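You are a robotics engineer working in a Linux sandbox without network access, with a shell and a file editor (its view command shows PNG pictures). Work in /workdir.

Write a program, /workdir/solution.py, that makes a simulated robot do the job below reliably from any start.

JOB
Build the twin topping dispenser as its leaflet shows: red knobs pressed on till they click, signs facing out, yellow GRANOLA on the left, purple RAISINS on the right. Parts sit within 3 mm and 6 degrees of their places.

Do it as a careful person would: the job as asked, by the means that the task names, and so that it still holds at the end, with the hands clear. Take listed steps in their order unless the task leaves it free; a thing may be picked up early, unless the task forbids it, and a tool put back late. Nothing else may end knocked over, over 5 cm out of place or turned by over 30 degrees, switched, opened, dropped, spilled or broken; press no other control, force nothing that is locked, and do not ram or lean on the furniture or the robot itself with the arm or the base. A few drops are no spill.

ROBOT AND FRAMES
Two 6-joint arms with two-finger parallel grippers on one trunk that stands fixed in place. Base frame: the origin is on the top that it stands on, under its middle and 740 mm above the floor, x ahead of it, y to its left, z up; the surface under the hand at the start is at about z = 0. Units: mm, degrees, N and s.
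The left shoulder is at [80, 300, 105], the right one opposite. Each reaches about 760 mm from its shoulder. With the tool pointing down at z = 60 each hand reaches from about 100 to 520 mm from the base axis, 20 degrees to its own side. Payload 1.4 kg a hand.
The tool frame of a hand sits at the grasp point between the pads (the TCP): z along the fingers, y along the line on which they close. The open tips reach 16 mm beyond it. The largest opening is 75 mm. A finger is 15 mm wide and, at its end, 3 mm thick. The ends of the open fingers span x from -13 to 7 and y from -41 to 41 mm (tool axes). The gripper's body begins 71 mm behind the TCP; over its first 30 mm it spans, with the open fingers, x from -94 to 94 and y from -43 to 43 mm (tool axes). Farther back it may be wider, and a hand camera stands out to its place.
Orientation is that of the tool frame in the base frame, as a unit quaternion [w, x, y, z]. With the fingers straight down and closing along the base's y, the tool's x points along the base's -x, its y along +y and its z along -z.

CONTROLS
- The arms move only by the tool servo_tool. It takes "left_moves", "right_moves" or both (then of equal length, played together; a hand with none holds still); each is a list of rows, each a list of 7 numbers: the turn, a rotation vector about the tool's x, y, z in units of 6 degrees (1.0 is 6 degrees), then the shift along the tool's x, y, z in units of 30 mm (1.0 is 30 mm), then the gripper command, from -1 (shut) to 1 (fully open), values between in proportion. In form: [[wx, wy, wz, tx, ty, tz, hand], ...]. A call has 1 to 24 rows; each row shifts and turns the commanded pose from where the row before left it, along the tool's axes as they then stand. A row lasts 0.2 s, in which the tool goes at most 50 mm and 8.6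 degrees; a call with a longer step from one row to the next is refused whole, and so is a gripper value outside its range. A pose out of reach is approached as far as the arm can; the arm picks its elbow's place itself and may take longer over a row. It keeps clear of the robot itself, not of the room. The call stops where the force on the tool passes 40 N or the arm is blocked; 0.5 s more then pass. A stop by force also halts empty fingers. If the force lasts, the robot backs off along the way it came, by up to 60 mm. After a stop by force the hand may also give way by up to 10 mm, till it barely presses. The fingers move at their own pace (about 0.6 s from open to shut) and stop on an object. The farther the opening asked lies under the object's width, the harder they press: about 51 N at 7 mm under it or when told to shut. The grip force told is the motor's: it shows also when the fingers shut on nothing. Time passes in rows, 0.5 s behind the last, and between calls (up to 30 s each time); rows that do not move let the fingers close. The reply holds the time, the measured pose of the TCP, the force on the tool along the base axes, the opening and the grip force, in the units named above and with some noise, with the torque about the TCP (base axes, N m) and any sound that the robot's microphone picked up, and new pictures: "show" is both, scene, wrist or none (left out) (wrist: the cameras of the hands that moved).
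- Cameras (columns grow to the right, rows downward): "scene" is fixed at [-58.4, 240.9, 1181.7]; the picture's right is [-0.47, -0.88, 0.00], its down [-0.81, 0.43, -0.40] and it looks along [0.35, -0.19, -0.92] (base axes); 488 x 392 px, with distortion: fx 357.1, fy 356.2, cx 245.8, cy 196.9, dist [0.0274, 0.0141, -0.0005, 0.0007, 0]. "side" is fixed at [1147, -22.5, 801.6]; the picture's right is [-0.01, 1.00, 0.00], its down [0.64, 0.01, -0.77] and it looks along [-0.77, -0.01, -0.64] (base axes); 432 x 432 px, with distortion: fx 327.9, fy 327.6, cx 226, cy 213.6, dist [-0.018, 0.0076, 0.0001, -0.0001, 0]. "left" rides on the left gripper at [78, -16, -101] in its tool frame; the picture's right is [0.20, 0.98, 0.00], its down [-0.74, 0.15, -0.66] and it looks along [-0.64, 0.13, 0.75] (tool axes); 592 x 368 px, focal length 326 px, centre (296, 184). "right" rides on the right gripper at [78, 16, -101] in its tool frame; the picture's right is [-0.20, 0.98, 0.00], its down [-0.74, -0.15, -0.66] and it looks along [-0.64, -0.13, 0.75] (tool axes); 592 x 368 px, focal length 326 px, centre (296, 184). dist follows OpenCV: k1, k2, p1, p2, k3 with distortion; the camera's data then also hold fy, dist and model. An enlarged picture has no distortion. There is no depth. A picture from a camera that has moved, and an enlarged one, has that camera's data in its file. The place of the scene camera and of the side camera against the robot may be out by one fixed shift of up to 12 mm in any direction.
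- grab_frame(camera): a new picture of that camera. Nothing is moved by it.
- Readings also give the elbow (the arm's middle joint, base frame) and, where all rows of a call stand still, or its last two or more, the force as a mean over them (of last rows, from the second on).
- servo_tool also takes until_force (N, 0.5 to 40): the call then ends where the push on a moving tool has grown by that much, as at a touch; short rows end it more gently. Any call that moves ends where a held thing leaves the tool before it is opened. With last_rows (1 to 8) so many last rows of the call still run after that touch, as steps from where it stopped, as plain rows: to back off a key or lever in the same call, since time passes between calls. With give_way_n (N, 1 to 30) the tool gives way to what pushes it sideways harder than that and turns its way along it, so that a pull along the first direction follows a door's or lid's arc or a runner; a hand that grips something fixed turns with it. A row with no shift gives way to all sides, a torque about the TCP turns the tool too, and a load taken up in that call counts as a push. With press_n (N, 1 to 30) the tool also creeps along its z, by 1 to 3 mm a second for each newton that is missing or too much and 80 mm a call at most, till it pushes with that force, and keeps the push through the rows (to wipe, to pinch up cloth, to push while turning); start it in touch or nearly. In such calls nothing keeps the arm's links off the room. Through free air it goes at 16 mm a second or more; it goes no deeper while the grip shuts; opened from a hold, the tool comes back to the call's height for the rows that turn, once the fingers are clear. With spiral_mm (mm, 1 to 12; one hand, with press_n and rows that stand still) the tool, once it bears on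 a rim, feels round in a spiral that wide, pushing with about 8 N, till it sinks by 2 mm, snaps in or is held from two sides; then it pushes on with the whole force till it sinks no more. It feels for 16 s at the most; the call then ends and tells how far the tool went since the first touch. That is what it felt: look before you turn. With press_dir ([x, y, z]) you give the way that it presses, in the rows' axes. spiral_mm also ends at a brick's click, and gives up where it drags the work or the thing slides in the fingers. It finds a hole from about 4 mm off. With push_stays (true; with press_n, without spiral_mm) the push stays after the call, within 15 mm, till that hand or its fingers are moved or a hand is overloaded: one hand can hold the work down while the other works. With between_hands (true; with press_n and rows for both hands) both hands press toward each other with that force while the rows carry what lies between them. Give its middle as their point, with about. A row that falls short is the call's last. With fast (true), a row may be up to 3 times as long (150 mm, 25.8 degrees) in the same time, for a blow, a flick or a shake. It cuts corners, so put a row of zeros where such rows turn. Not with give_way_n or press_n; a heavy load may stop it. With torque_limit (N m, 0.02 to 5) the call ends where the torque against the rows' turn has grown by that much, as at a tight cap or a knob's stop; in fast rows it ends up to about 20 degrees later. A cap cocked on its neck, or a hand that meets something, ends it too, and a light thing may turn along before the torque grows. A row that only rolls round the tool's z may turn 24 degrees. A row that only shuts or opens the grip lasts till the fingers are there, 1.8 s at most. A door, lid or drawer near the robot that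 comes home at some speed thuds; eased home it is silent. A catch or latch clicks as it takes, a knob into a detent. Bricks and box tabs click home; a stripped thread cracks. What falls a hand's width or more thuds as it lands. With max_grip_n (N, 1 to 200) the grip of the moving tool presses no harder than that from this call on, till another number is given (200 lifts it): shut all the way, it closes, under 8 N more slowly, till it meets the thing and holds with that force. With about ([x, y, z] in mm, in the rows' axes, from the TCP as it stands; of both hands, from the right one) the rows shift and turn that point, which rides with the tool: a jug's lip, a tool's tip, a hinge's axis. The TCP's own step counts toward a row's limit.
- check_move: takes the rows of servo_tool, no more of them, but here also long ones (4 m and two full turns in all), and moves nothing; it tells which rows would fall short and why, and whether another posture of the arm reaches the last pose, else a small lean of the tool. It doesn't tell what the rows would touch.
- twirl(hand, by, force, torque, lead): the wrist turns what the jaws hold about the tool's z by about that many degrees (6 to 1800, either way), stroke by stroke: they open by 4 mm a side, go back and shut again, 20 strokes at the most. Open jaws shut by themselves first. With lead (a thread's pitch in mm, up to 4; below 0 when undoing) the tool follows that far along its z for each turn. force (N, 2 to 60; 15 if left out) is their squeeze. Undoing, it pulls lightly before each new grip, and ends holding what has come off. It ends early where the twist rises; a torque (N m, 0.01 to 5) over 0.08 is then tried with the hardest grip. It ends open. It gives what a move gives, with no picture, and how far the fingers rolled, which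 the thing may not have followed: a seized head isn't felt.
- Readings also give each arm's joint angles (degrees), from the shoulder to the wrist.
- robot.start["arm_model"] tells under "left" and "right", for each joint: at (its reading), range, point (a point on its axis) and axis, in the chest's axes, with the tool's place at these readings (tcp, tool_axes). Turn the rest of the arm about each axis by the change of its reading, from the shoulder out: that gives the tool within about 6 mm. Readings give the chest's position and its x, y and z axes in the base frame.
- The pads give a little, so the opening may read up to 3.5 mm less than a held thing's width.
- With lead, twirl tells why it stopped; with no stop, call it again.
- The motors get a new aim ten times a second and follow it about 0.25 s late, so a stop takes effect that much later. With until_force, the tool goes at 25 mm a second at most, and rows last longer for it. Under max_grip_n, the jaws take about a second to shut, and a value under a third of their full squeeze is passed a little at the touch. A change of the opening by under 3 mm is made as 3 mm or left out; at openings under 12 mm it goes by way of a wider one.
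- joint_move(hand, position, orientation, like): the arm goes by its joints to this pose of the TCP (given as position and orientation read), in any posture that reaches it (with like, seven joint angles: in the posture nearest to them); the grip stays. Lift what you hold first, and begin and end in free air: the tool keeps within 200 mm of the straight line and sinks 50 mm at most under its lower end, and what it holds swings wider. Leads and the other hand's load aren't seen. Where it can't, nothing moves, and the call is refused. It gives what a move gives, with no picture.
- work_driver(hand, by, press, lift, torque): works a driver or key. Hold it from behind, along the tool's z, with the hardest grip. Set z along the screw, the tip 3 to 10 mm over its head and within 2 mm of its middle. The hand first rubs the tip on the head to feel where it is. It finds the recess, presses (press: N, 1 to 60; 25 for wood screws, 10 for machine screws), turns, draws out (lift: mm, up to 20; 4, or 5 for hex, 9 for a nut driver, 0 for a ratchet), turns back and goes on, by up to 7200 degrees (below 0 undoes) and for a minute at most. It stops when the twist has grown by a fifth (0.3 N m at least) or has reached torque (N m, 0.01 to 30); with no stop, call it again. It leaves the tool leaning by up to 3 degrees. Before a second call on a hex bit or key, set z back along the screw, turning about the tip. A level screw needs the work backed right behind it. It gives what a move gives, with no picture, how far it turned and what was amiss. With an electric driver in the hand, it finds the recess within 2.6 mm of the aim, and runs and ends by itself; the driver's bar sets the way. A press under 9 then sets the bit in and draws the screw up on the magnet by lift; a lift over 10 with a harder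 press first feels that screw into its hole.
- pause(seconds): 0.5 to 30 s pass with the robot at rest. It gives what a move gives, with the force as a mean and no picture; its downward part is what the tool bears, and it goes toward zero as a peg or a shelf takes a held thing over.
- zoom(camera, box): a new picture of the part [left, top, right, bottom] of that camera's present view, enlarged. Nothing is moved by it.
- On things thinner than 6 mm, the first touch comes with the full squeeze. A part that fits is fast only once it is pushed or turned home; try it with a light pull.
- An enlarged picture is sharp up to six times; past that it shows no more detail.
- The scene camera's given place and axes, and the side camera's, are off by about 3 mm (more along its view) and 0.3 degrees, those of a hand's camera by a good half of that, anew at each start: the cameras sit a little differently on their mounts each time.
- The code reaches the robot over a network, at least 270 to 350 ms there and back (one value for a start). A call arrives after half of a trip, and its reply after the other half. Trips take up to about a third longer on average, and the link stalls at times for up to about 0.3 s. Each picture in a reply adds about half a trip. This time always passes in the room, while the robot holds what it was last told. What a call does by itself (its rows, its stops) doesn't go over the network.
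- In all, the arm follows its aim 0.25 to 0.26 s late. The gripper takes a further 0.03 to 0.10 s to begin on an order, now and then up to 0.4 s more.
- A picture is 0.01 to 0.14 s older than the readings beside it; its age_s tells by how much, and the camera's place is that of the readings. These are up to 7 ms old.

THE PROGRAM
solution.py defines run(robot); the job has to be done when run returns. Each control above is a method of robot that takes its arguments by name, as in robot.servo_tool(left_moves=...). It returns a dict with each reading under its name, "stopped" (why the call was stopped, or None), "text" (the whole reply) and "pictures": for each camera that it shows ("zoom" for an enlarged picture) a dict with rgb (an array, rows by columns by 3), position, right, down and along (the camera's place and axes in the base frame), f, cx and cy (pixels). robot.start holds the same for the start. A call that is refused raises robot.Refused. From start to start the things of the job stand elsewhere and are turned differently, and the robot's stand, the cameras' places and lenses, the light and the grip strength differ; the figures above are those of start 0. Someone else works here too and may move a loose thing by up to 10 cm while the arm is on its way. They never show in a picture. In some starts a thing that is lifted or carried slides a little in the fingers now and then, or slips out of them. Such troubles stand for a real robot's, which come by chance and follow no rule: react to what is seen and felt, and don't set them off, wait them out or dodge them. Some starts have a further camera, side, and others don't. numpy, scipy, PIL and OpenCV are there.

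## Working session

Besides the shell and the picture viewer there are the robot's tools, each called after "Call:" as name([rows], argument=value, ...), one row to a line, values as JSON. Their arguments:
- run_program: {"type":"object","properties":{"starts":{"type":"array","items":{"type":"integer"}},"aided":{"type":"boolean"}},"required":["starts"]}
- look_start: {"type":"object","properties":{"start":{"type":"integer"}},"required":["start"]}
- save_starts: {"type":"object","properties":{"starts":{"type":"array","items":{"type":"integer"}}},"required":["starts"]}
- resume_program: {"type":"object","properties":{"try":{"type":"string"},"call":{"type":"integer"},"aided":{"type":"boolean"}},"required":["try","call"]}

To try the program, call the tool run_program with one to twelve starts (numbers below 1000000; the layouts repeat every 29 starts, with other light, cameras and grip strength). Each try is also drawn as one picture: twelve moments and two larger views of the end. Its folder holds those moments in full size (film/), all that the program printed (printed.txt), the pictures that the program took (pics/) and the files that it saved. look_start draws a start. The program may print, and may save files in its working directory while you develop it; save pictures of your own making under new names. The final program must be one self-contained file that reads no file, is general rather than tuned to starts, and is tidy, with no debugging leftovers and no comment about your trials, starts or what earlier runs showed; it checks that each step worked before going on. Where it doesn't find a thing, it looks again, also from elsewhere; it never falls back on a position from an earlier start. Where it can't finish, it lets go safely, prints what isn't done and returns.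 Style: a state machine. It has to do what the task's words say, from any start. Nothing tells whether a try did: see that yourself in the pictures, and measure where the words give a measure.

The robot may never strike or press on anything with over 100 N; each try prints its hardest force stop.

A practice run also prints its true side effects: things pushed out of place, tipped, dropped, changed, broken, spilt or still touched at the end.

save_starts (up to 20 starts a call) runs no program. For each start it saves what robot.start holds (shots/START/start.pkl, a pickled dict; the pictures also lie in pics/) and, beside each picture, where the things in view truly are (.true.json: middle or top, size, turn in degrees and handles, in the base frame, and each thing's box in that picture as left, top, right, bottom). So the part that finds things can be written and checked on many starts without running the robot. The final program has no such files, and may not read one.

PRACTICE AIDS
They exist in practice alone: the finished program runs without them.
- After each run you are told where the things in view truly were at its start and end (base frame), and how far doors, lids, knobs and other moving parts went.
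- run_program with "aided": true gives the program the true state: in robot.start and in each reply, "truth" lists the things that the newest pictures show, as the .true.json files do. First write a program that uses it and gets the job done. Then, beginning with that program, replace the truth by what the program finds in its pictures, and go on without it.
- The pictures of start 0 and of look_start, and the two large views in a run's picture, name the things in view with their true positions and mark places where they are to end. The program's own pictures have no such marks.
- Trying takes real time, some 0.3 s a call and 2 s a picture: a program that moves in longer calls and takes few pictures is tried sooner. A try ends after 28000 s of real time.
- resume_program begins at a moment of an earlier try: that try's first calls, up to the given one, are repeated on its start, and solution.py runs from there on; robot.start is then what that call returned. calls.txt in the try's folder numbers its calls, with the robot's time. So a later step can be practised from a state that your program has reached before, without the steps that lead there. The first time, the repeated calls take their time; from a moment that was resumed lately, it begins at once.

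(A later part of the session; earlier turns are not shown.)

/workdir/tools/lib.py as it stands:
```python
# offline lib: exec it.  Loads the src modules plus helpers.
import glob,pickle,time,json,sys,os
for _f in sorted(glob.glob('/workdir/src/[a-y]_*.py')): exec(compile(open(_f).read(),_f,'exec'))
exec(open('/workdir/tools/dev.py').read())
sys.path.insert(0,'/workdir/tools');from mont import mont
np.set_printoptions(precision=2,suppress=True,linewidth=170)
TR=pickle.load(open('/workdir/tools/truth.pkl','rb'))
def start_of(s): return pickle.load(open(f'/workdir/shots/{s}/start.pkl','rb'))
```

```bash
cd /workdir && sed -n 400,770p src/j_job.py
```

```text
        site = self.move.target
        if site.station is None:
            return moved(site.pose @ self.move.twin, offset)
        return moved(self.bench.seat(site.thing.kind, site.station) @ self.move.twin, self.bench.stand.pose[:3, :3] @ offset)

    def tool_at(self, offset):
        return self.place(offset) @ inv(self.move.thing.local)

    def carry(self):
        arm, thing = self.carrier, self.carrier.load
        self.check_load()
        base = self.bench.base_of(thing.kind, self.station) if thing.kind.base in BASES else None
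        if (thing.kind.name, self.station) not in self.open_seats() or base and not self.sits(base):
            self.station = None
        move = plan_move(self.bench, thing, self.station, arm, self.move.width, self.move.cost + 3)
        if not np.isfinite(move.cost):
            return self.lay_aside
        self.move = move
        if not self.allowed(self.way_tools(inv(thing.local))):
            return self.carry
        self.stage, self.probes, self.tugs, self.snaps = 0, 0, 0, self.rig.snaps
        postures, seated = [self.posture(arm, self.tool_at(offset)) for offset in self.move.way[:-2]], self.move.target.station is not None
        if seated:
            self.watch(arm, postures, apply(self.place(self.move.way[-3]), thing.shape.skin))
        else:
            self.make_way(arm, postures)
        way, angle = apart(thing.pose, self.place(self.move.way[-3]))
        if seated and way < 15 and angle < 15:
            self.stage = len(self.move.way) - 3
        elif not self.arrive(arm, self.tool_at(self.move.way[0]), self.check_load):
            return self.carry
        return self.line_up if seated else self.set_down

    def let_go(self, parent, pose):
        arm, thing, out = self.move.arm, self.move.thing, self.move.target.out
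        arm.load, thing.station, self.snaps = None, self.move.target.station, np.inf
        thing.ride_on(parent, pose)
        self.sight.unsettle(thing)
        self.rig.grip(arm, spare(self.move.width, True))
        self.rig.line(arm, stand_off(arm, arm.frames(arm.goal)[6], out))

    def set_down(self):
        arm, thing = self.move.arm, self.move.thing
        self.rig.settle(arm, 1.5, 2)
        self.check_load()
        self.rig.line(arm, self.tool_at(np.zeros(3)))
        self.rig.settle(arm, 1.0, 1)
        pose = self.place(np.zeros(3))
        thing.relays, thing.tumbled = thing.relays + 1, thing.tumbled and pose[2, 2] < 0.9
        self.let_go(None, moved(pose, (thing.pose - pose)[:3, 3] * (1, 1, 0)))
        self.sight.look(thing, arm)
        return self.choose

    def lose(self, arm):
        thing, arm.load = arm.load, None
        thing.ride_on(None, thing.pose)
        self.sight.forget(thing)

    def lay_aside(self):
        """Put down a part that can't be put in as it is held, and find it anew."""
        arm = self.carrier
        tool = plan_drop(self.bench, arm)
        try:
            self.travel(arm, self.posture(arm, moved(tool, STAND_OFF * Z)))
            self.rig.line(arm, tool)
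        except Setback:
            if apart(arm.hand.pose, tool)[0] > 90:
                raise
            arm.goal, arm.jolted, tool = arm.q, False, arm.hand.pose
        self.lose(arm)
        self.rig.grip(arm, spare(arm.gap))
        self.rig.line(arm, stand_off(arm, tool))
        return self.survey

    # -------- putting it in

    def miss(self, offset):
        """How far the leading end of the carried part is off an offset of its way, as a share of its play."""
        thing = self.move.thing
        place = thing.kind.twin(self.place(offset), thing.pose)
        error = apply(thing.pose, thing.kind.lead) - apply(place, thing.kind.lead)
        error = np.abs(error @ self.bench.stand.pose[:3, :3]).max(0)
        return max((error / thing.kind.play).max(), apart(thing.pose, place)[1] / 3)

    def shortfall(self, offset):
        return (self.move.thing.pose - self.place(offset))[:3, 3] @ self.move.target.out

    def line_up(self):
        """Go to the next point of the way and correct by sight, most closely at the last one before the seat."""
        arm, thing, way = self.move.arm, self.move.thing, self.move.way
        last, offset = self.stage == len(way) - 3, way[self.stage]
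        if last:
            offset = offset + self.aside()
        for within in (0.55, 0.65, 0.75, 0.85, 1.0, 1.1, 1.2, 1.5, 1.8) if last else (3, 3, 3, 4, 4):
            self.rig.line(arm, self.tool_at(offset))
            if arm.stray() > BLOCKED and self.stage:
                return self.withdraw
            self.rig.settle(arm, within * min(thing.kind.play), 2)
            self.check_load(afar=True)
            self.check_base()
            if self.miss(offset) < within:
                self.stage += not last
                return self.insert if last else self.line_up
        raise Setback(f"the {thing.kind.name} doesn't come into line")

    def check_base(self, nudged=False):
        """Make sure that the part on which the carried one is to sit is still in its own seat."""
        base = self.bench.base_of(self.move.thing.kind, self.station)
        if base and base.kind.name in BASES and (nudged or not base.proven):
            base.pose = base.kind.twin(self.bench.seat(base.kind, base.station), base.pose)
            self.sight.unsettle(base)
            self.sight.look(base, self.move.arm, afar=True)
            base.proven = True
            if not nudged and not self.sits(base):
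                raise Setback(f"the {base.kind.name} seems out of its seat")

    def aside(self):
        """After a miss, the part is tried a little off the line that the pictures give."""
        u, v = PROBES[self.probes]
        name = self.move.thing.kind.name
        return 0.8 * u * X if name in SIGNS else u * X + v * (Z if name == "knob" else Y)

    def insert(self):
        """Go just inside the base part, and on if nothing holds the part back. A sign slides down the hopper's wall,
        and a pan is wiggled, so that it drops between its rails."""
        arm, name, way = self.move.arm, self.move.thing.kind.name, self.move.way
        inside = way[-2] + self.aside()
        if name in SIGNS:
            inside = inside + WALLWARD * min(1 + self.probes, 2)
            self.rig.line(arm, self.tool_at(inside + way[-3] - way[-2]), 6)
        self.rig.line(arm, self.tool_at(inside), 6)
        self.rig.settle(arm, 1.2, 1)
        if name in SIGNS:
            self.check_base(nudged=True)
        elif self.shortfall(inside) > 1.8:
            self.check_load(afar=True)
        if self.shortfall(inside) > BUTTED or name == "knob" and arm.lag() > BUTTED:
            return self.withdraw
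        for side in (WIGGLE, -WIGGLE) if name == "pan" else ():
            self.rig.line(arm, self.tool_at(way[-2] + side * X - Z), 6)
        self.rig.line(arm, self.tool_at(way[-1]), 6)
        self.rig.settle(arm, 1.2, 3 if name in ("pan", "knob") else int(name not in SIGNS))
        if name == "knob":
            return self.withdraw if arm.lag() > 1.3 * BUTTED else self.brace
        return self.release

    def brace(self):
        """Hold the stand down with the free hand, if that gets there."""
        arm, other = self.move.arm, self.other(self.move.arm)
        self.set_opening(other, 0)
        self.hold, self.weight = None, 0
        for tool, tip, force in itertools.islice(plan_brace(self.bench, arm, arm.goal, self.station), 6):
            q = other.solve(tool)
            if not self.rig.allows(other, np.array([q, q - force * other.bend(q, tip)[:, 2]]), 0):
                continue
            try:
                route = self.bench.route(other, self.posture(other, moved(tool, STAND_OFF * Z)))
            except Setback:
                continue
            self.rig.move({other: route})
            self.rig.settle(other, 2, 1)
            self.sight.look(self.bench.stand, other)
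            self.rig.line(other, moved(tool, -2 * Z))
            self.hold = Push(other, tip)
            for share in (0.3, 0.7, 1):
                self.weight = share * force if self.rig.bear(self.hold, -share * force * Z) else self.weight
            break
        return self.press

    def press(self):
        """Push the knob harder and harder, swaying the push, till it snaps. The push slants down, which keeps the
        housing in its seat, and more so if nothing holds the stand; it is flattened where the robot won't go so low."""
        arm, knob, axes = self.move.arm, self.move.thing, self.bench.stand.pose[:3, :3]
        push, start = Push(arm, apply(knob.pose, (6 + 5 * (self.presses % 3)) * Z)), self.shortfall(np.zeros(3))
        thrusts = [unit(axes @ (THRUST * (1, 1, slant))) for slant in (1.5, 1.2, 1, 0.85)[2 * (self.weight > 10):]]
        sways = [*SWAY / (1 + self.presses % 3) @ [axes[:, 0], cross(axes[:, 0], thrusts[0])], np.zeros(3)]
        with contextlib.suppress(Setback):
            for force in np.arange(6, 43, 2.8):
                if not any(self.rig.bear(push, force * thrust, sways if force > 18 else ()) for thrust in thrusts) \
                        or self.snapped or norm(arm.force) > min(26 + 3 * self.presses, 34) or self.shortfall(np.zeros(3)) < start - 16:
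                    break
        self.rig.relax(push)
        if self.hold:
            self.rig.relax(self.hold)
            self.rig.line(self.hold.arm, moved(self.hold.arm.frames(self.hold.rest)[6], STAND_OFF * Z))
        self.sight.unsettle(self.bench.stand)
        self.presses += 1
        return self.leave_knob if self.snapped else self.try_knob

    def try_knob(self):
        """A snap may go unheard: a knob that stands a light pull twice, with a new press between, is fast.
        One that comes off is lined up anew."""
        arm, way = self.move.arm, self.move.way
        self.check_load(afar=True)
        self.rig.line(arm, self.tool_at(way[self.stage]), slack=40)
        if arm.lag() > BLOCKED:
            self.tugs += 1
            self.rig.line(arm, self.tool_at(way[-1]))
            return self.leave_knob if self.snapped else self.brace
        self.tugs = 0
        if self.presses % 3 == 0:
            raise Setback("the knob doesn't snap")
        return self.carry

    def leave_knob(self):
        """A knob that has snapped is never taken again, for its wheel would come with it."""
        with contextlib.suppress(Setback):
            self.sight.look(self.move.thing, self.move.arm, afar=True)
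            self.rig.line(self.move.arm, self.tool_at(np.zeros(3)))
        self.presses, self.tugs, self.move.thing.fast = 0, 0, True
        self.let_go(self.bench.stand, self.place(np.zeros(3)))
        return self.choose

    def withdraw(self):
        """Take the part back, to try it a little aside, and a sign also turned a little."""
        arm, way = self.move.arm, self.move.way
        if self.shortfall(way[self.stage]) > 2 and self.stage:
            self.stage -= 1
        arm.trim = 0.5 * arm.trim
        self.rig.line(arm, self.tool_at(way[self.stage]))
        if self.move.thing.kind.name in SIGNS:
            self.check_base(nudged=True)
        self.probes += 1
        if self.probes == len(PROBES):
            raise Setback(f"the {self.move.thing.kind.name} doesn't go in")
        if self.move.thing.kind.name in SIGNS:
            self.move.twin = turn(Z, SKEWS[self.probes] - SKEWS[self.probes - 1]) @ self.move.twin
        return self.line_up

    def release(self):
        thing, stand = self.move.thing, self.bench.stand
        place = moved(self.bench.seat(thing.kind, self.station), stand.pose[:3, :3] @ np.minimum(self.move.way[-1], 0))
        self.let_go(stand, thing.kind.twin(place, thing.pose))
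        return self.inspect

    def seat_error(self, thing):
        seat = self.bench.seat(thing.kind, thing.station)
        return twist(inv(seat) @ thing.kind.twin(thing.pose, seat))

    def perching(self, thing):
        """How much a pan looks like riding on a rail or on its stop: 1 if it fully does."""
        return max(self.seat_error(thing)[5] / 3, norm(self.seat_error(thing)[:2]) / 4.3) * (thing.kind.name == "pan")

    def sits(self, thing):
        """Whether a part is seen in its seat. One that has passed a close look is given the benefit of a poorer one."""
        error = self.seat_error(thing)
        way, angle, most = norm(error[3:]), norm(error[:3]), 3.6 if thing.passed and thing.kind.name != "pan" else 2.6
        return thing.stuck or (way < 7 and angle < 9 if thing.kind.name in SIGNS else way < most and angle < 4.5)

    def inspect(self):
        """Look whether the part sits; if that isn't plain, look again from another side."""
        arm, thing = self.move.arm, self.move.thing
        thing.proven = False
        if self.sight.look(thing, arm, afar=True).evidence(thing) < 12 or not self.sits(thing) or self.perching(thing) > 0.33:
            return self.examine(thing, unit(arm.camera.pose[:3, 3] - thing.middle))
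        return self.judge(thing)

    def examine(self, thing, own_line):
        arm = self.face(apply(thing.pose, thing.shape.skin), 180, 450,
                        lambda lines: -2 * (lines @ own_line) ** 2 - 1.5 * np.abs(lines[:, 2] - 0.35))
        self.sight.unsettle(thing)
        self.sight.look(thing, arm, afar=True)
        return self.judge(thing)

    def judge(self, thing):
        """A part that doesn't sit is taken up again, but a pan that lies in its rails is pushed home."""
        perched, askew = self.perching(thing) > 0.6, np.abs(self.seat_error(thing)[2:4]).max() > 2.5
        thing.proven, thing.passed = True, self.sits(thing) and not perched
        if not thing.passed and (thing.kind.name != "pan" or perched or askew):
            thing.station = None
        return self.choose

    def plan_shove(self, pan):
        def plan():
            return plan_push(self.bench, pan, pan.station, -self.seat_error(pan)[4])

        self.move, self.station = plan(), pan.station
        return self.begin(plan, self.shove, self.choose)

    def shove(self):
        arm, pan, way = self.move.arm, self.move.thing, self.move.way
        tools = self.way_tools(self.move.hold)
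        self.make_way(arm, [self.posture(arm, tools[1])])
        self.set_opening(arm, NARROWEST)
        if not self.arrive(arm, tools[0], lambda: self.sight.look(pan, arm)):
            return self.choose
        self.rig.settle(arm, 1.5, 2)
        self.sight.look(pan, arm)
        for offset in (way[1], way[-1] + 3 * Y):
            self.rig.line(arm, self.place(offset) @ self.move.hold, 6)
            self.rig.settle(arm, 1.5, 3)
        pan.pose = self.place(np.zeros(3))
        self.sight.unsettle(pan)
        for offset in (way[1], way[0]):
            self.rig.line(arm, self.place(offset) @ self.move.hold)
        return self.inspect

    # -------- setbacks and the end

    def back_off(self, arm):
        """Stop pressing on whatever holds the arm back, and come away from it: back along the trail, or else upward."""
        if arm.load is None and arm.gap > arm.opening + 1:
            arm.opening = float(spare(arm.gap))
        trail, tool = np.array([*arm.trail, arm.q]), arm.frames(arm.q)[6]
        places = arm.reading_at(trail)[:, :3, 3]
        nearest = np.argmin(np.linalg.norm(places[:-1] - places[-1], axis=1)) if arm.trail else 0
        back = trail[nearest::-1]
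        way = np.cumsum(np.linalg.norm(np.diff(places[nearest::-1], axis=0, prepend=places[-1:]), axis=1))
        free = self.bench.room(arm, back) > 6
        ways = [back[:np.argmax(np.r_[(way > least) & free | (way > 55 + least), True]) + 1] for least in (15, 45)] \
            + [arm.solve(moved(tool, 40 * out)[None]) for out in (Z, backward(tool))] + [[lifted(arm.q, VIA_POSTURES[1], 0.3)]]
        for way in [w for w in ways if np.isfinite(w).all()]:
            arm.goal, arm.trim = arm.q, np.zeros(6)
            try:
                self.rig.grip(arm, arm.opening)
                self.rig.move({arm: way}, CREEP, slack=25)
                break
            except Setback as setback:
                print(f"back_off: {setback}")
        arm.jolted = False

    def recover(self):
        arm, carrier = self.move.arm if self.move else None, self.carrier
        if carrier and carrier.gap < 1:
            self.lose(carrier)
        elif self.snapped or carrier and self.tugs:
            return self.leave_knob
        elif isinstance(self.trouble, Lost):
            self.sight.forget(self.trouble.thing)
        for each in self.arms:
            each.trim = np.zeros(6)
            if each.jolted or each is arm and self.bench.room(each, each.q[None])[0] < 6:
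                self.back_off(each)
        return self.survey

    def review(self):
        """Look over the parts that could have been nudged since they were put in."""
        self.reviews += 1
        for (names, near), station in itertools.product(((("hopper", "cover"), 300), (("pan",), 220)), range(2)):
            parts = [t for t in self.bench.things if t.station == station and t.kind.name in names]
            front = -self.bench.stand.pose[:3, 1]
            arm = self.face(np.vstack([apply(t.pose, t.shape.skin[:12]) for t in parts]), near, near + 320,
                            lambda lines: 2 * lines @ unit(front + 0.5 * Z))
            for thing in parts:
                self.sight.look(thing, arm, afar=True)
                if not self.sits(thing) and self.reviews < 3:
                    self.move, self.station = None, station
                    return self.examine(thing, unit(arm.camera.pose[:3, 3] - thing.middle))
        return self.finish

    def give_up(self):
        seats = self.open_seats()
        print(f"not done: {', '.join(name for name, _ in seats)} and the steps that follow" if seats else "not checked to the end")
        for step in [self.lay_aside] * bool(self.carrier) + [self.finish]:
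            try:
                step()
            except Exception as setback:
                self.note(setback)

    def finish(self):
        for arm in self.arms:
            self.travel(arm, outward(arm, HOME))


def run(robot):
    job = Job(robot)
    while job.state:
        job.step()
```

```bash
cd /workdir && grep -n "def ramp" -A3 src/*.py; grep -n "berth" src/*.py tools/harness.py; (timeout 560 python tools/fake.py "[0,1,5]" > /tmp/f1.txt 2>&1 & timeout 560 python tools/fake.py "[9,4]" > /tmp/f2.txt 2>&1; wait; cat /tmp/f1.txt /tmp/f2.txt)
```

```text
src/d_vision.py:58:def ramp(x, low, high):
src/d_vision.py-59-    return np.clip((x - low) / (high - low), 0, 1)
src/d_vision.py-60-
src/d_vision.py-61-
src/e_arm.py:208:    def berth(self, q):
src/h_plan.py:139:        return np.stack([self.table_gaps(arm, balls), np.minimum(self.body_gaps(arm, balls), arm.berth(q) + 10),
src/h_plan.py:362:            berth = arm.berth(q[:, part]).min(1)
src/h_plan.py:363:            cost += 0.7 * (np.maximum(8 - gap, 0) / 5) ** 2 + 7 * ramp(-berth, -12, 6)
src/h_plan.py:367:            keep = (gap + lenience > 0.5) & (floor + lenience > -0.5) & (berth + lenience > -8) & (fits | (lenience > 0))
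0 rows 692 [223, 52, 0, 0] pa149 ch155 ho161 wh166 kn216 ho216 ra283 gr280 co267
0 t709 cpu127 panL0 panR2 chuR2 houL0 houR0 wheR2 wheL3 knoL0 knoR0 RhopL6 hopL1 hopR2 raiR2 graL3 covL0 covR0
1 rows 989 [283, 64, 6, 0] pa288 ch150 ho172 wh168 kn210 gr388 ra263 ho173 co288
1 t838 cpu222 RpanR7 panR1 panL8 chuR2 chuR3 houR0 wheR2 knoL2 RknoR4 knoL0 RgraR0 RraiR0 hopR1 RhopR8 hopR2 RgraR15 graR2 RraiR28 raiL12 covR0 covR2
5 rows 839 [287, 101, 0, 0] pa308 ch156 ho137 wh166 kn225 ho301 gr283 ra290 co309
5 t799 cpu136 RpanL6 panL1 panR10 PpanR0 chuR2 RchuL6 chuL2 houR0 houL0 wheL1 wheR1 knoR1 knoL1 hopL1 RhopR5 hopR1 graL2 raiL2 covL0 covR0
9 rows 1201 [296, 62, 2, 0] pa267 ch155 ho151 wh172 kn194 ho353 ra236 gr373 co272
9 t954 cpu336 RpanR7 panR1 RpanR8 panR2 chuR2 houR0 houR1 RwheR6 wheR1 wheR4 RknoR4 knoR0 RknoR4 knoR0 RhopL7 hopR0 RhopR11 RhopR9 hopR0 RraiR11 raiR3 RgraR11 graR3 covR0
```

```bash
cd /workdir; cat /tmp/f2.txt | cut -c1-400; ps aux | grep fake | head; (timeout 570 python tools/fake.py "[4,6]" > /tmp/f1.txt 2>&1 & timeout 570 python tools/fake.py "[2,19]" > /tmp/f2.txt 2>&1; wait; cat /tmp/f1.txt /tmp/f2.txt)
```

```text
9 rows 1201 [296, 62, 2, 0] pa267 ch155 ho151 wh172 kn194 ho353 ra236 gr373 co272
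9 t954 cpu336 RpanR7 panR1 RpanR8 panR2 chuR2 houR0 houR1 RwheR6 wheR1 wheR4 RknoR4 knoR0 RknoR4 knoR0 RhopL7 hopR0 RhopR11 RhopR9 hopR0 RraiR11 raiR3 RgraR11 graR3 covR0
agent    12780  0.0  0.0   4320  2644 ?        S    02:56   0:00 grep fake
4 rows 931 [270, 84, 4, 0] pa218 ch150 ho156 wh163 kn211 ho364 gr276 ra327 co362
4 t825 cpu250 panR0 RpanR10 panR3 chuR2 RchuR6 chuR2 houR0 houR2 wheR1 wheR2 knoL1 RknoR4 knoR0 hopR2 RhopL5 hopR0 RgraR10 graR2 RraiR10 raiR2 covR0
6 rows 912 [275, 72, 0, 0] pa247 ch240 ho156 wh194 kn310 ho194 gr307 ra282 co295
6 t895 cpu270 RpanR6 panR0 RpanL9 panR3 chuR2 chuL2 houR0 houR3 wheR2 wheL3 knoR0 RknoR4 knoR0 hopR0 RhopL5 hopR1 graL2 RraiR10 raiR2 covR0
2 rows 926 [248, 72, 3, 0] pa205 ch153 ho151 wh163 kn221 ho246 gr327 ra389 co284
2 t811 cpu234 RpanR6 panR0 RpanR10 panR3 chuR2 houR0 houR2 wheR2 wheR3 knoR0 RknoR4 knoR0 hopL1 RhopR5 hopR0 graR4 RraiR10 raiR2 covR0
19 rows 858 [241, 61, 0, 0] pa132 ch148 ho189 wh168 kn201 ho218 gr278 ra315 co301
19 t879 cpu256 panR8 PpanR2 panR6 PpanR0 chuR2 houR1 RhouL4 houR0 wheR1 knoL3 RknoR4 knoR0 hopR1 RhopR6 hopR0 RgraR10 graR2 RraiR10 raiR2 covR0
```

```bash
cd /workdir && cp -r src /tmp/src047 && cat src/a_base.py src/b_shape.py src/c_models.py
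```

```text
"""Builds the twin topping dispenser with a two-armed robot. Units: mm, degrees, N."""
import contextlib
import itertools
import re
import typing

import cv2
import numpy as np
from scipy import ndimage
from scipy.spatial import ConvexHull

cv2.setNumThreads(1)

# ---------------------------------------------------------------- poses

X, Y, Z = np.eye(3)
SIDE = {"left": 1, "right": -1}
OTHER = {"left": "right", "right": "left"}


def unit(v):
    v = np.asarray(v, float)
    return v / np.maximum(np.linalg.norm(v, axis=-1, keepdims=True), 1e-12)


def norm(v):
    return float(np.linalg.norm(v))


def cross(a, b):
    return a[..., [1, 2, 0]] * b[..., [2, 0, 1]] - a[..., [2, 0, 1]] * b[..., [1, 2, 0]]


def wrap(deg, period=360.0):
    return (deg + period / 2) % period - period / 2


def shift(x, y=None, z=None):
    T = np.eye(4)
    T[:3, 3] = x if y is None else (x, y, z)
    return T


def turn(axis, deg=None):
    """A turn by deg about axis, or by a rotation vector in degrees."""
    w = np.asarray(axis, float) if deg is None else unit(axis) * deg
    T = np.eye(4)
    T[:3, :3] = cv2.Rodrigues(np.radians(w))[0]
    return T


def hinged(point, axis, deg):
    return shift(point) @ turn(axis, deg) @ shift(np.negative(point))


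def inv(T):
    U = np.eye(4)
    U[:3, :3] = T[:3, :3].T
    U[:3, 3] = -U[:3, :3] @ T[:3, 3]
    return U


def apply(T, points):
    return np.asarray(points, float) @ T[:3, :3].T + T[:3, 3]


def rotvec(T):
    return np.degrees(cv2.Rodrigues(np.ascontiguousarray(T[:3, :3]))[0].ravel())


def twist(T):
    """The six numbers of a pose: rotation vector, then shift."""
    return np.concatenate([rotvec(T), T[:3, 3]])


def untwist(d):
    T = turn(d[:3])
    T[:3, 3] = d[3:]
    return T


def mirror(x=1, y=1):
    return np.diag([x, y, 1.0, 1.0])


def turns(axis, count):
    return np.array([turn(axis, 360 * k / count) for k in range(count)])


def moved(T, step):
    """Poses shifted by a step along the base axes."""
    T = np.array(T)
    T[..., :3, 3] += step
    return T


def flat(x, y, yaw, z=0.0):
    return shift(x, y, z) @ turn(Z, yaw)


def yaw_of(T):
    return float(np.degrees(np.arctan2(T[1, 0], T[0, 0])))


def apart(A, B):
    """Distance and angle between two poses."""
    return norm(A[:3, 3] - B[:3, 3]), norm(rotvec(inv(A) @ B))


def blend(A, B, s):
    T = A @ turn(rotvec(inv(A) @ B) * s)
    T[:3, 3] = A[:3, 3] + s * (B[:3, 3] - A[:3, 3])
    return T


def axes_pose(point, x, y, z):
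    U, _, Vt = np.linalg.svd(np.column_stack([x, y, z]))
    T = shift(point)
    T[:3, :3] = U @ Vt
    return T


def quaternion_pose(point, q):
    w, v = q[0], np.array(q[1:])
    return shift(point) @ turn(v, 2 * np.degrees(np.arctan2(norm(v), w)))


# ---------------------------------------------------------------- shapes

EDGE_STEP = 2.0
FIELD_BORDER = 36.0


def box_corners(x, y, z):
    return np.array(list(itertools.product(x, y, z)), float)


def prism(outline, axis, span):
    """Corners of an outline in the two other axes, drawn out along one axis."""
    return np.array([np.insert(np.array(p, float), axis, s) for p in outline for s in span])


def swept(profile, sides, stretch=(0, 0)):
    """For each point (r, z) of a profile, its places around the z axis."""
    spokes = (turn(Z, 180 / sides) @ turns(Z, sides))[:, :2, 0]
    return np.array([np.c_[r * spokes + np.sign(spokes) * stretch, np.full(sides, z)] for r, z in profile])


def spread_out(points, count):
    """So many of the points, each as far as can be from those before."""
    chosen = [int(np.argmax(np.linalg.norm(points - points.mean(0), axis=1)))]
    distance = np.full(len(points), np.inf)
    while len(chosen) < count:
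        distance = np.minimum(distance, np.linalg.norm(points - points[chosen[-1]], axis=1))
        chosen.append(int(np.argmax(distance)))
    return points[chosen]


def pierce(planes, eye, rays):
    """Which rays from the eye meet a convex piece before they end."""
    rate = planes[:, :3] @ rays.T
    rate[np.abs(rate) < 1e-6] = 1e-6
    meet = -(planes[:, :3] @ eye + planes[:, 3]).astype(np.float32)[:, None] / rate
    return np.where(rate < 0, meet, 0).max(0, initial=0) < np.where(rate > 0, meet, 1).min(0, initial=1)


class Shape:
    """A rigid thing made of convex pieces. It knows its edges, what it hides and how far away it is."""

    def __init__(self, tint=None):
        self.tint = tint
        self.corners, self.lines, self.pieces, self.inner = [], [], [], []

    def piece(self, corners, at=None, clear=False, edges=True, tinted=True):
        corners = corners if at is None else apply(at, corners)
        hull = ConvexHull(corners)
        planes = hull.equations
        self.pieces.append((np.unique(planes.round(5), axis=0), not clear, corners))
        if tinted:
            mix = np.random.default_rng(len(self.pieces)).dirichlet([0.3] * len(corners), int(hull.area / 40) + 1)
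            self.inner.extend(mix @ corners)
        first = len(self.corners)
        self.corners.extend(corners)
        for face, others in enumerate(hull.neighbors if edges else []):
            for k, other in enumerate(others):
                n1, n2 = planes[face, :3], planes[other, :3]
                if face < other and n1 @ n2 < 0.9999:
                    i, j = np.delete(hull.simplices[face], k) + first
                    self.lines.append((i, j, n1, n2, n1 @ n2 > 0.94, clear, True))

    def box(self, x, y, z, **how):
        self.piece(box_corners(x, y, z), **how)

    def lathe(self, profile, at=None, sides=24, stretch=(0, 0)):
        """Edges of a body of revolution, its quarters drawn apart by stretch. The profile (r, z) runs with the
        material on its left; where it bends by little, only the outline shows."""
        at = np.eye(4) if at is None else at
        first = len(self.corners)
        self.corners.extend(apply(at, swept(profile, sides, stretch).reshape(-1, 3)))
        run = unit(np.diff(profile, axis=0))

        def normal(band, k):
            a = (k + 1) * 2 * np.pi / sides
            return at[:3, :3] @ (run[band, 1] * np.cos(a), run[band, 1] * np.sin(a), -run[band, 0])

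        for band, k in itertools.product(range(len(run)), range(sides)):
            i = first + band * sides + k
            if band:
                j, rounded = first + band * sides + (k + 1) % sides, run[band - 1] @ run[band] > 0.85
                self.lines.append((i, j, normal(band - 1, k), normal(band, k), rounded, False, False))
            if run[band, 1] > 0.2:
                self.lines.append((i, i + sides, normal(band, k - 1), normal(band, k), True, False, False))

    def rod(self, radius, span, at=None, tinted=True):
        """The body of a round piece whose edges come from lathe."""
        self.piece(swept([(radius - 0.1, z) for z in span], 16).reshape(-1, 3), at, edges=False, tinted=tinted)

    def ring(self, profile, sides=12, stretch=(0, 0)):
        """The body of a hollow round piece with a convex profile (r, z)."""
        points = swept(profile, sides, stretch)
        for k in range(sides):
            self.piece(points[:, [k - 1, k]].reshape(-1, 3), edges=False)

    def finish(self):
        V = np.array(self.corners)
        self.lower, self.upper = V.min(0), V.max(0)
        self.middle, self.radius = (self.lower + self.upper) / 2, norm(self.upper - self.lower) / 2
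        self.hull = V[ConvexHull(V).vertices]
        opaque = [p for p in self.pieces if p[1]]
        self.hiders = [p[0].astype(np.float32) for p in opaque]
        self.hider_middles = np.array([(p[2].max(0) + p[2].min(0)) / 2 for p in opaque])
        self.hider_radii = np.array([norm(np.ptp(p[2], axis=0)) / 2 for p in opaque])
        self.panes = [p[0].astype(np.float32) for p in self.pieces if not p[1]]
        self.sample_edges(V)
        self.skin = spread_out(np.vstack([self.points, self.inner]), int(15 + 0.7 * self.radius))
        self.inner = np.random.default_rng(0).permutation(np.array(self.inner))[:40]
        self.sample_distances()
        return self

    def sample_edges(self, V):
        """Put points along the edges, leaving out those that are seams or lie inside."""
        i, j, n1, n2, smooth, clear, hulled = (np.array(c) for c in zip(*self.lines))
        length = np.linalg.norm(V[i] - V[j], axis=1)
        count = np.where(length < 1.2, 0, np.maximum(1, length // EDGE_STEP)).astype(int)
        line = np.repeat(np.arange(len(i)), count)
        along = (np.concatenate([np.arange(c) for c in count]) + 0.5) / count[line]
        points = V[i[line]] + along[:, None] * (V[j] - V[i])[line]
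        run, out = unit(V[j] - V[i])[line], unit(n1 + n2)[line]
        angles = np.radians(np.arange(3, 360, 10))[:, None, None]
        ring = points + 0.12 * (np.cos(angles) * out + np.sin(angles) * cross(run, out))
        filled = np.zeros(ring.shape[:2], bool)
        for planes, _, corners in self.pieces:
            near = np.all((points > corners.min(0) - 0.2) & (points < corners.max(0) + 0.2), axis=1)
            filled[:, near] |= (ring[:, near] @ planes[:, :3].T + planes[:, 3]).max(-1) < 1e-4
        share = filled.mean(0)
        keep = ~hulled[line] | (np.abs(share - 0.5) > 0.04) & (share < 0.9) | smooth[line] & (share < 0.55)
        hollow = hulled[line] & (share > 0.55)
        free = -(filled * 1.0 - 0.5)[:, :, None] * (ring - points)
        out = np.where(hollow[:, None], unit(free.sum(0)), out)
        self.points, self.run, self.out, self.hollow = points[keep], run[keep], out[keep], hollow[keep]
        self.line, self.along = line[keep], along[keep]
        self.n1, self.n2, self.smooth, self.clear = (a[self.line] for a in (n1, n2, smooth, clear))
        self.rank = (np.arange(len(self.line)) * 0.618034) % 1

    def sample_distances(self):
        """A grid of distances: from the pieces' faces close by, from the nearest filled cell farther off."""
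        self.cell = float(np.clip(self.radius / 45, 2.0, 7.0))
        self.origin = self.lower - FIELD_BORDER
        size = ((self.upper + FIELD_BORDER - self.origin) / self.cell).astype(int) + 2
        near = np.full(size, 99, np.float32)
        for planes, _, corners in self.pieces:
            low, high = (((c - self.origin) / self.cell).astype(int) for c in (corners.min(0), corners.max(0)))
            part = tuple(slice(a - 3, b + 5) for a, b in zip(low, high))
            grid = np.moveaxis(np.mgrid[part], 0, -1) * self.cell + self.origin
            near[part] = np.minimum(near[part], (grid @ planes[:, :3].T + planes[:, 3]).max(-1))
        far = ndimage.distance_transform_edt(near > 0.5 * self.cell).astype(np.float32) * self.cell
        self.field = np.where(near < 2 * self.cell, np.where(far > near + self.cell, far - 0.5 * self.cell, near), far)

    def distance(self, points):
        """How far points in the shape's own frame are from it."""
        near = np.clip(points, self.origin, self.upper + FIELD_BORDER)
        cells = np.moveaxis((near - self.origin) / self.cell, -1, 0)
        return ndimage.map_coordinates(self.field, cells, order=1) + np.linalg.norm(points - near, axis=-1)

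    def hides(self, eye, points):
        """Which of the points lie behind this shape as seen from the eye, all in its own frame."""
        hidden = np.zeros(len(points), bool)
        rays = (points - eye).astype(np.float32)
        reach = np.linalg.norm(rays, axis=1)
        offset = self.hider_middles - eye
        ahead = offset @ (rays / reach[:, None]).T
        radii = self.hider_radii[:, None]
        close = ((offset ** 2).sum(1)[:, None] - ahead ** 2 < radii ** 2) & (ahead - radii < reach)
        for k in np.flatnonzero(close.any(1)):
            which = np.flatnonzero(close[k] & ~hidden)
            hidden[which] = pierce(self.hiders[k], eye, rays[which])
        return hidden

    def veils(self, eye, points):
        """Which of the points show only dimly, through a clear wall."""
        dim = np.zeros(len(points), bool)
        for planes in self.panes:
            dim |= pierce(planes, eye, points - eye)
        return dim

# ---------------------------------------------------------------- the things of the job
# In its own frame each stands as in the finished dispenser, with the front toward -y.

STATIONS = (-66.0, 66.0)
ALONG_Y = turn(X, 90)
BOTH_SIDES = (mirror(1), mirror(-1))


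def corner_plates(shape, foot, tip, bevel, **how):
    """Eight bevelled plates that take the corners of a housing between them."""
    outline = [(30, foot), (32.5, foot), (32.5, tip), (32.2, tip), (30, bevel)]
    at = how.pop("at", np.eye(4))
    for quarter, side in itertools.product(turns(Z, 4), BOTH_SIDES):
        shape.piece(prism(outline, 1, (18.8, 32.5)), at @ quarter @ side, **how)


def stand_shape():
    s = Shape("dark")
    s.box((-130, 130), (-78, 78), (0, 9))
    s.box((-130, 130), (52, 60), (9, 77))
    s.box((-130, 130), (-36, 60), (77, 85))
    for x in STATIONS:
        at = shift(x, 0, 0)
        s.lathe([(24, 85), (23.15, 85), (23.15, 77)], at)
        s.box((-36, 36), (36, 50), (9, 17.3), at=at)
        for side in BOTH_SIDES:
            s.piece(prism([(41.7, 50), (46.7, 50), (46.7, -62), (45.7, -62), (41.7, -50.5)], 2, (9, 15)), at @ side)
        corner_plates(s, 85, 108, 104.8, at=at)
    return s.finish()


def pan_shape():
    s, stretch = Shape("green"), (33.1, 47.6)
    s.box((-37.5, 37.5), (-52, 52), (0.1, 2.3), edges=False)
    s.ring([(4.9, 1), (6.4, 1), (6.9, 2.1), (6.9, 14.8), (6.3, 15.7), (5.4, 15.7), (4.9, 14.8)], 8, stretch)
    s.lathe([(0, 0), (5, 0), (6, 0.27), (6.73, 1), (7, 2), (7, 14.8), (6.84, 15.4), (6.4, 15.84), (5.8, 16), (5.2, 15.84),
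             (4.76, 15.4), (4.6, 14.8), (4.6, 2.7), (0, 2.4)], None, 16, stretch)
    s.box((-13.6, 13.6), (-70.3, -54.4), (6, 21.5))
    return s.finish()


def chute_shape():
    s = Shape("dark")
    s.lathe([(18.5, 0), (21.7, 0), (21.7, 27.6), (28.5, 27.6), (28.5, 38), (25.2, 38), (18.5, 27.5), (18.5, 0)])
    s.ring([(19.3, 0), (21.6, 0), (21.6, 27.6), (19.3, 27.6)])
    s.ring([(19.3, 27.6), (28.4, 27.6), (28.4, 38), (26.2, 38)])
    return s.finish()


def housing_shape():
    s = Shape("white")
    for half in turns(Z, 2):
        s.box((26, 29), (-29, 29), (0, 40), at=half)
        s.box((-5.5, 5.5), (26, 29), (0, 27.2), at=half)
        for side in BOTH_SIDES:
            s.piece(prism([(26, 0), (26, 40), (7.3, 40), (5.5, 36.8), (5.5, 0)], 1, (26, 29)), half @ side)
    return s.finish()


def wheel_shape():
    s = Shape("orange")
    s.lathe([(0, -31.5), (3.8, -31.5), (5, -30), (5, -24.6), (8.9, -24.6), (8.9, 24.6), (5, 24.6), (5, 51),
             (3.8, 52.5), (0, 52.5)], ALONG_Y)
    s.rod(8.9, (-24.6, 24.6), ALONG_Y)
    s.rod(5, (-30, 51), ALONG_Y, tinted=False)
    for sixth in turns(Y, 6):
        s.box((8.5, 22.9), (-22, 22), (-1, 1), at=sixth)
    return s.finish()


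def knob_shape():
    s = Shape("red")
    s.lathe([(0, 0), (11.7, 0), (11.7, 16), (20.4, 16), (20.4, 27.3), (19, 29), (0, 29)])
    s.rod(11.7, (0, 16))
    s.rod(20.2, (16, 27.3))
    s.rod(18.8, (27.3, 29))
    return s.finish()


def hopper_shape():
    s = Shape("clear")
    funnel = np.array([(a - d, b * (a - d), z) for a, z in ((29, 27.7), (48, 49.5)) for d in (0, 2.5) for b in (-1, 1)])
    for quarter in turns(Z, 4):
        s.box((45.5, 48), (-48, 45.5), (49.5, 106), at=quarter, clear=True)
        s.piece(funnel, quarter, clear=True)
        s.box((26.5, 29), (-29, 26.5), (7.8, 27.7), at=quarter, clear=True, tinted=False)
        s.box((29, 32.5), (-32.5, 29), (11.7, 16.2), at=quarter, tinted=False)
    corner_plates(s, 12, 0, 3, tinted=False)
    s.box((-30, 30), (-55.8, -48), (64.4, 67.4), tinted=False)
    for side in BOTH_SIDES:
        s.box((26.7, 30), (-54, -48), (67.4, 92.3), at=side, tinted=False)
        s.box((21.6, 30), (-55.8, -54), (67.4, 92.3), at=side, tinted=False)
    return s.finish()


def sign_shape(tint):
    s = Shape(tint)
    s.box((-25, 25), (-2, 2), (0, 36))
    return s.finish()


def cover_shape():
    s = Shape("dark")
    s.box((-48, 48), (-48, 48), (7, 10.2))
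    s.box((-42.7, 42.7), (-42.7, 42.7), (0, 7))
    s.lathe([(12.7, 10.2), (11.7, 10.2), (11.7, 29), (10.4, 31), (0, 31)])
    s.rod(11.7, (10.2, 29))
    return s.finish()


def rack_shape():
    s = Shape("dark")
    s.box((-34.5, 34.5), (-42, 42), (0, 3.6))
    for y, side in itertools.product((-26, 26), (1, -1)):
        rail = [(2.5, 3.6), (6.7, 3.6), (6.7, 13.2), (3.8, 13.2), (2.5, 11.3)]
        s.piece(prism(rail, 0, (-28.8, 28.8)), shift(0, y, 0) @ mirror(1, side))
    return s.finish()


def leaflet_shape():
    s = Shape("paper")
    s.box((-210, 210), (0, 2), (0, 297), at=turn(X, -30))
    s.piece(prism([(8, 0), (210, 0), (130, 205)], 0, (-140, 140)), edges=False, tinted=False)
    return s.finish()


def guarded_shape():
    """The arms' feet and the mast, as the robot keeps its arms off them."""
    s = Shape()
    for side in (mirror(1, 1), mirror(1, -1)):
        s.box((26, 96), (192, 405), (0, 60), at=side)
    s.piece(swept([(44, 0), (44, 56), (30, 100)], 8).reshape(-1, 3), shift(6, 0, 0))
    s.rod(18, (0, 680), shift(14.5, 0, 60) @ turn(Y, -19.6))
    return s.finish()


def finger_shape():
    """A finger, somewhat enlarged, as it hides things from the hand's camera."""
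    s = Shape()
    tip = [(x, y, 17.5) for x in (-12, 9) for y in (-1.5, 6)]
    s.piece(np.array(tip + [(x, y, -60) for x in (-88, 12) for y in (-2, 32)], float))
    s.box((-100, 12), (-40, 32), (-72, -57))
    return s.finish()
```

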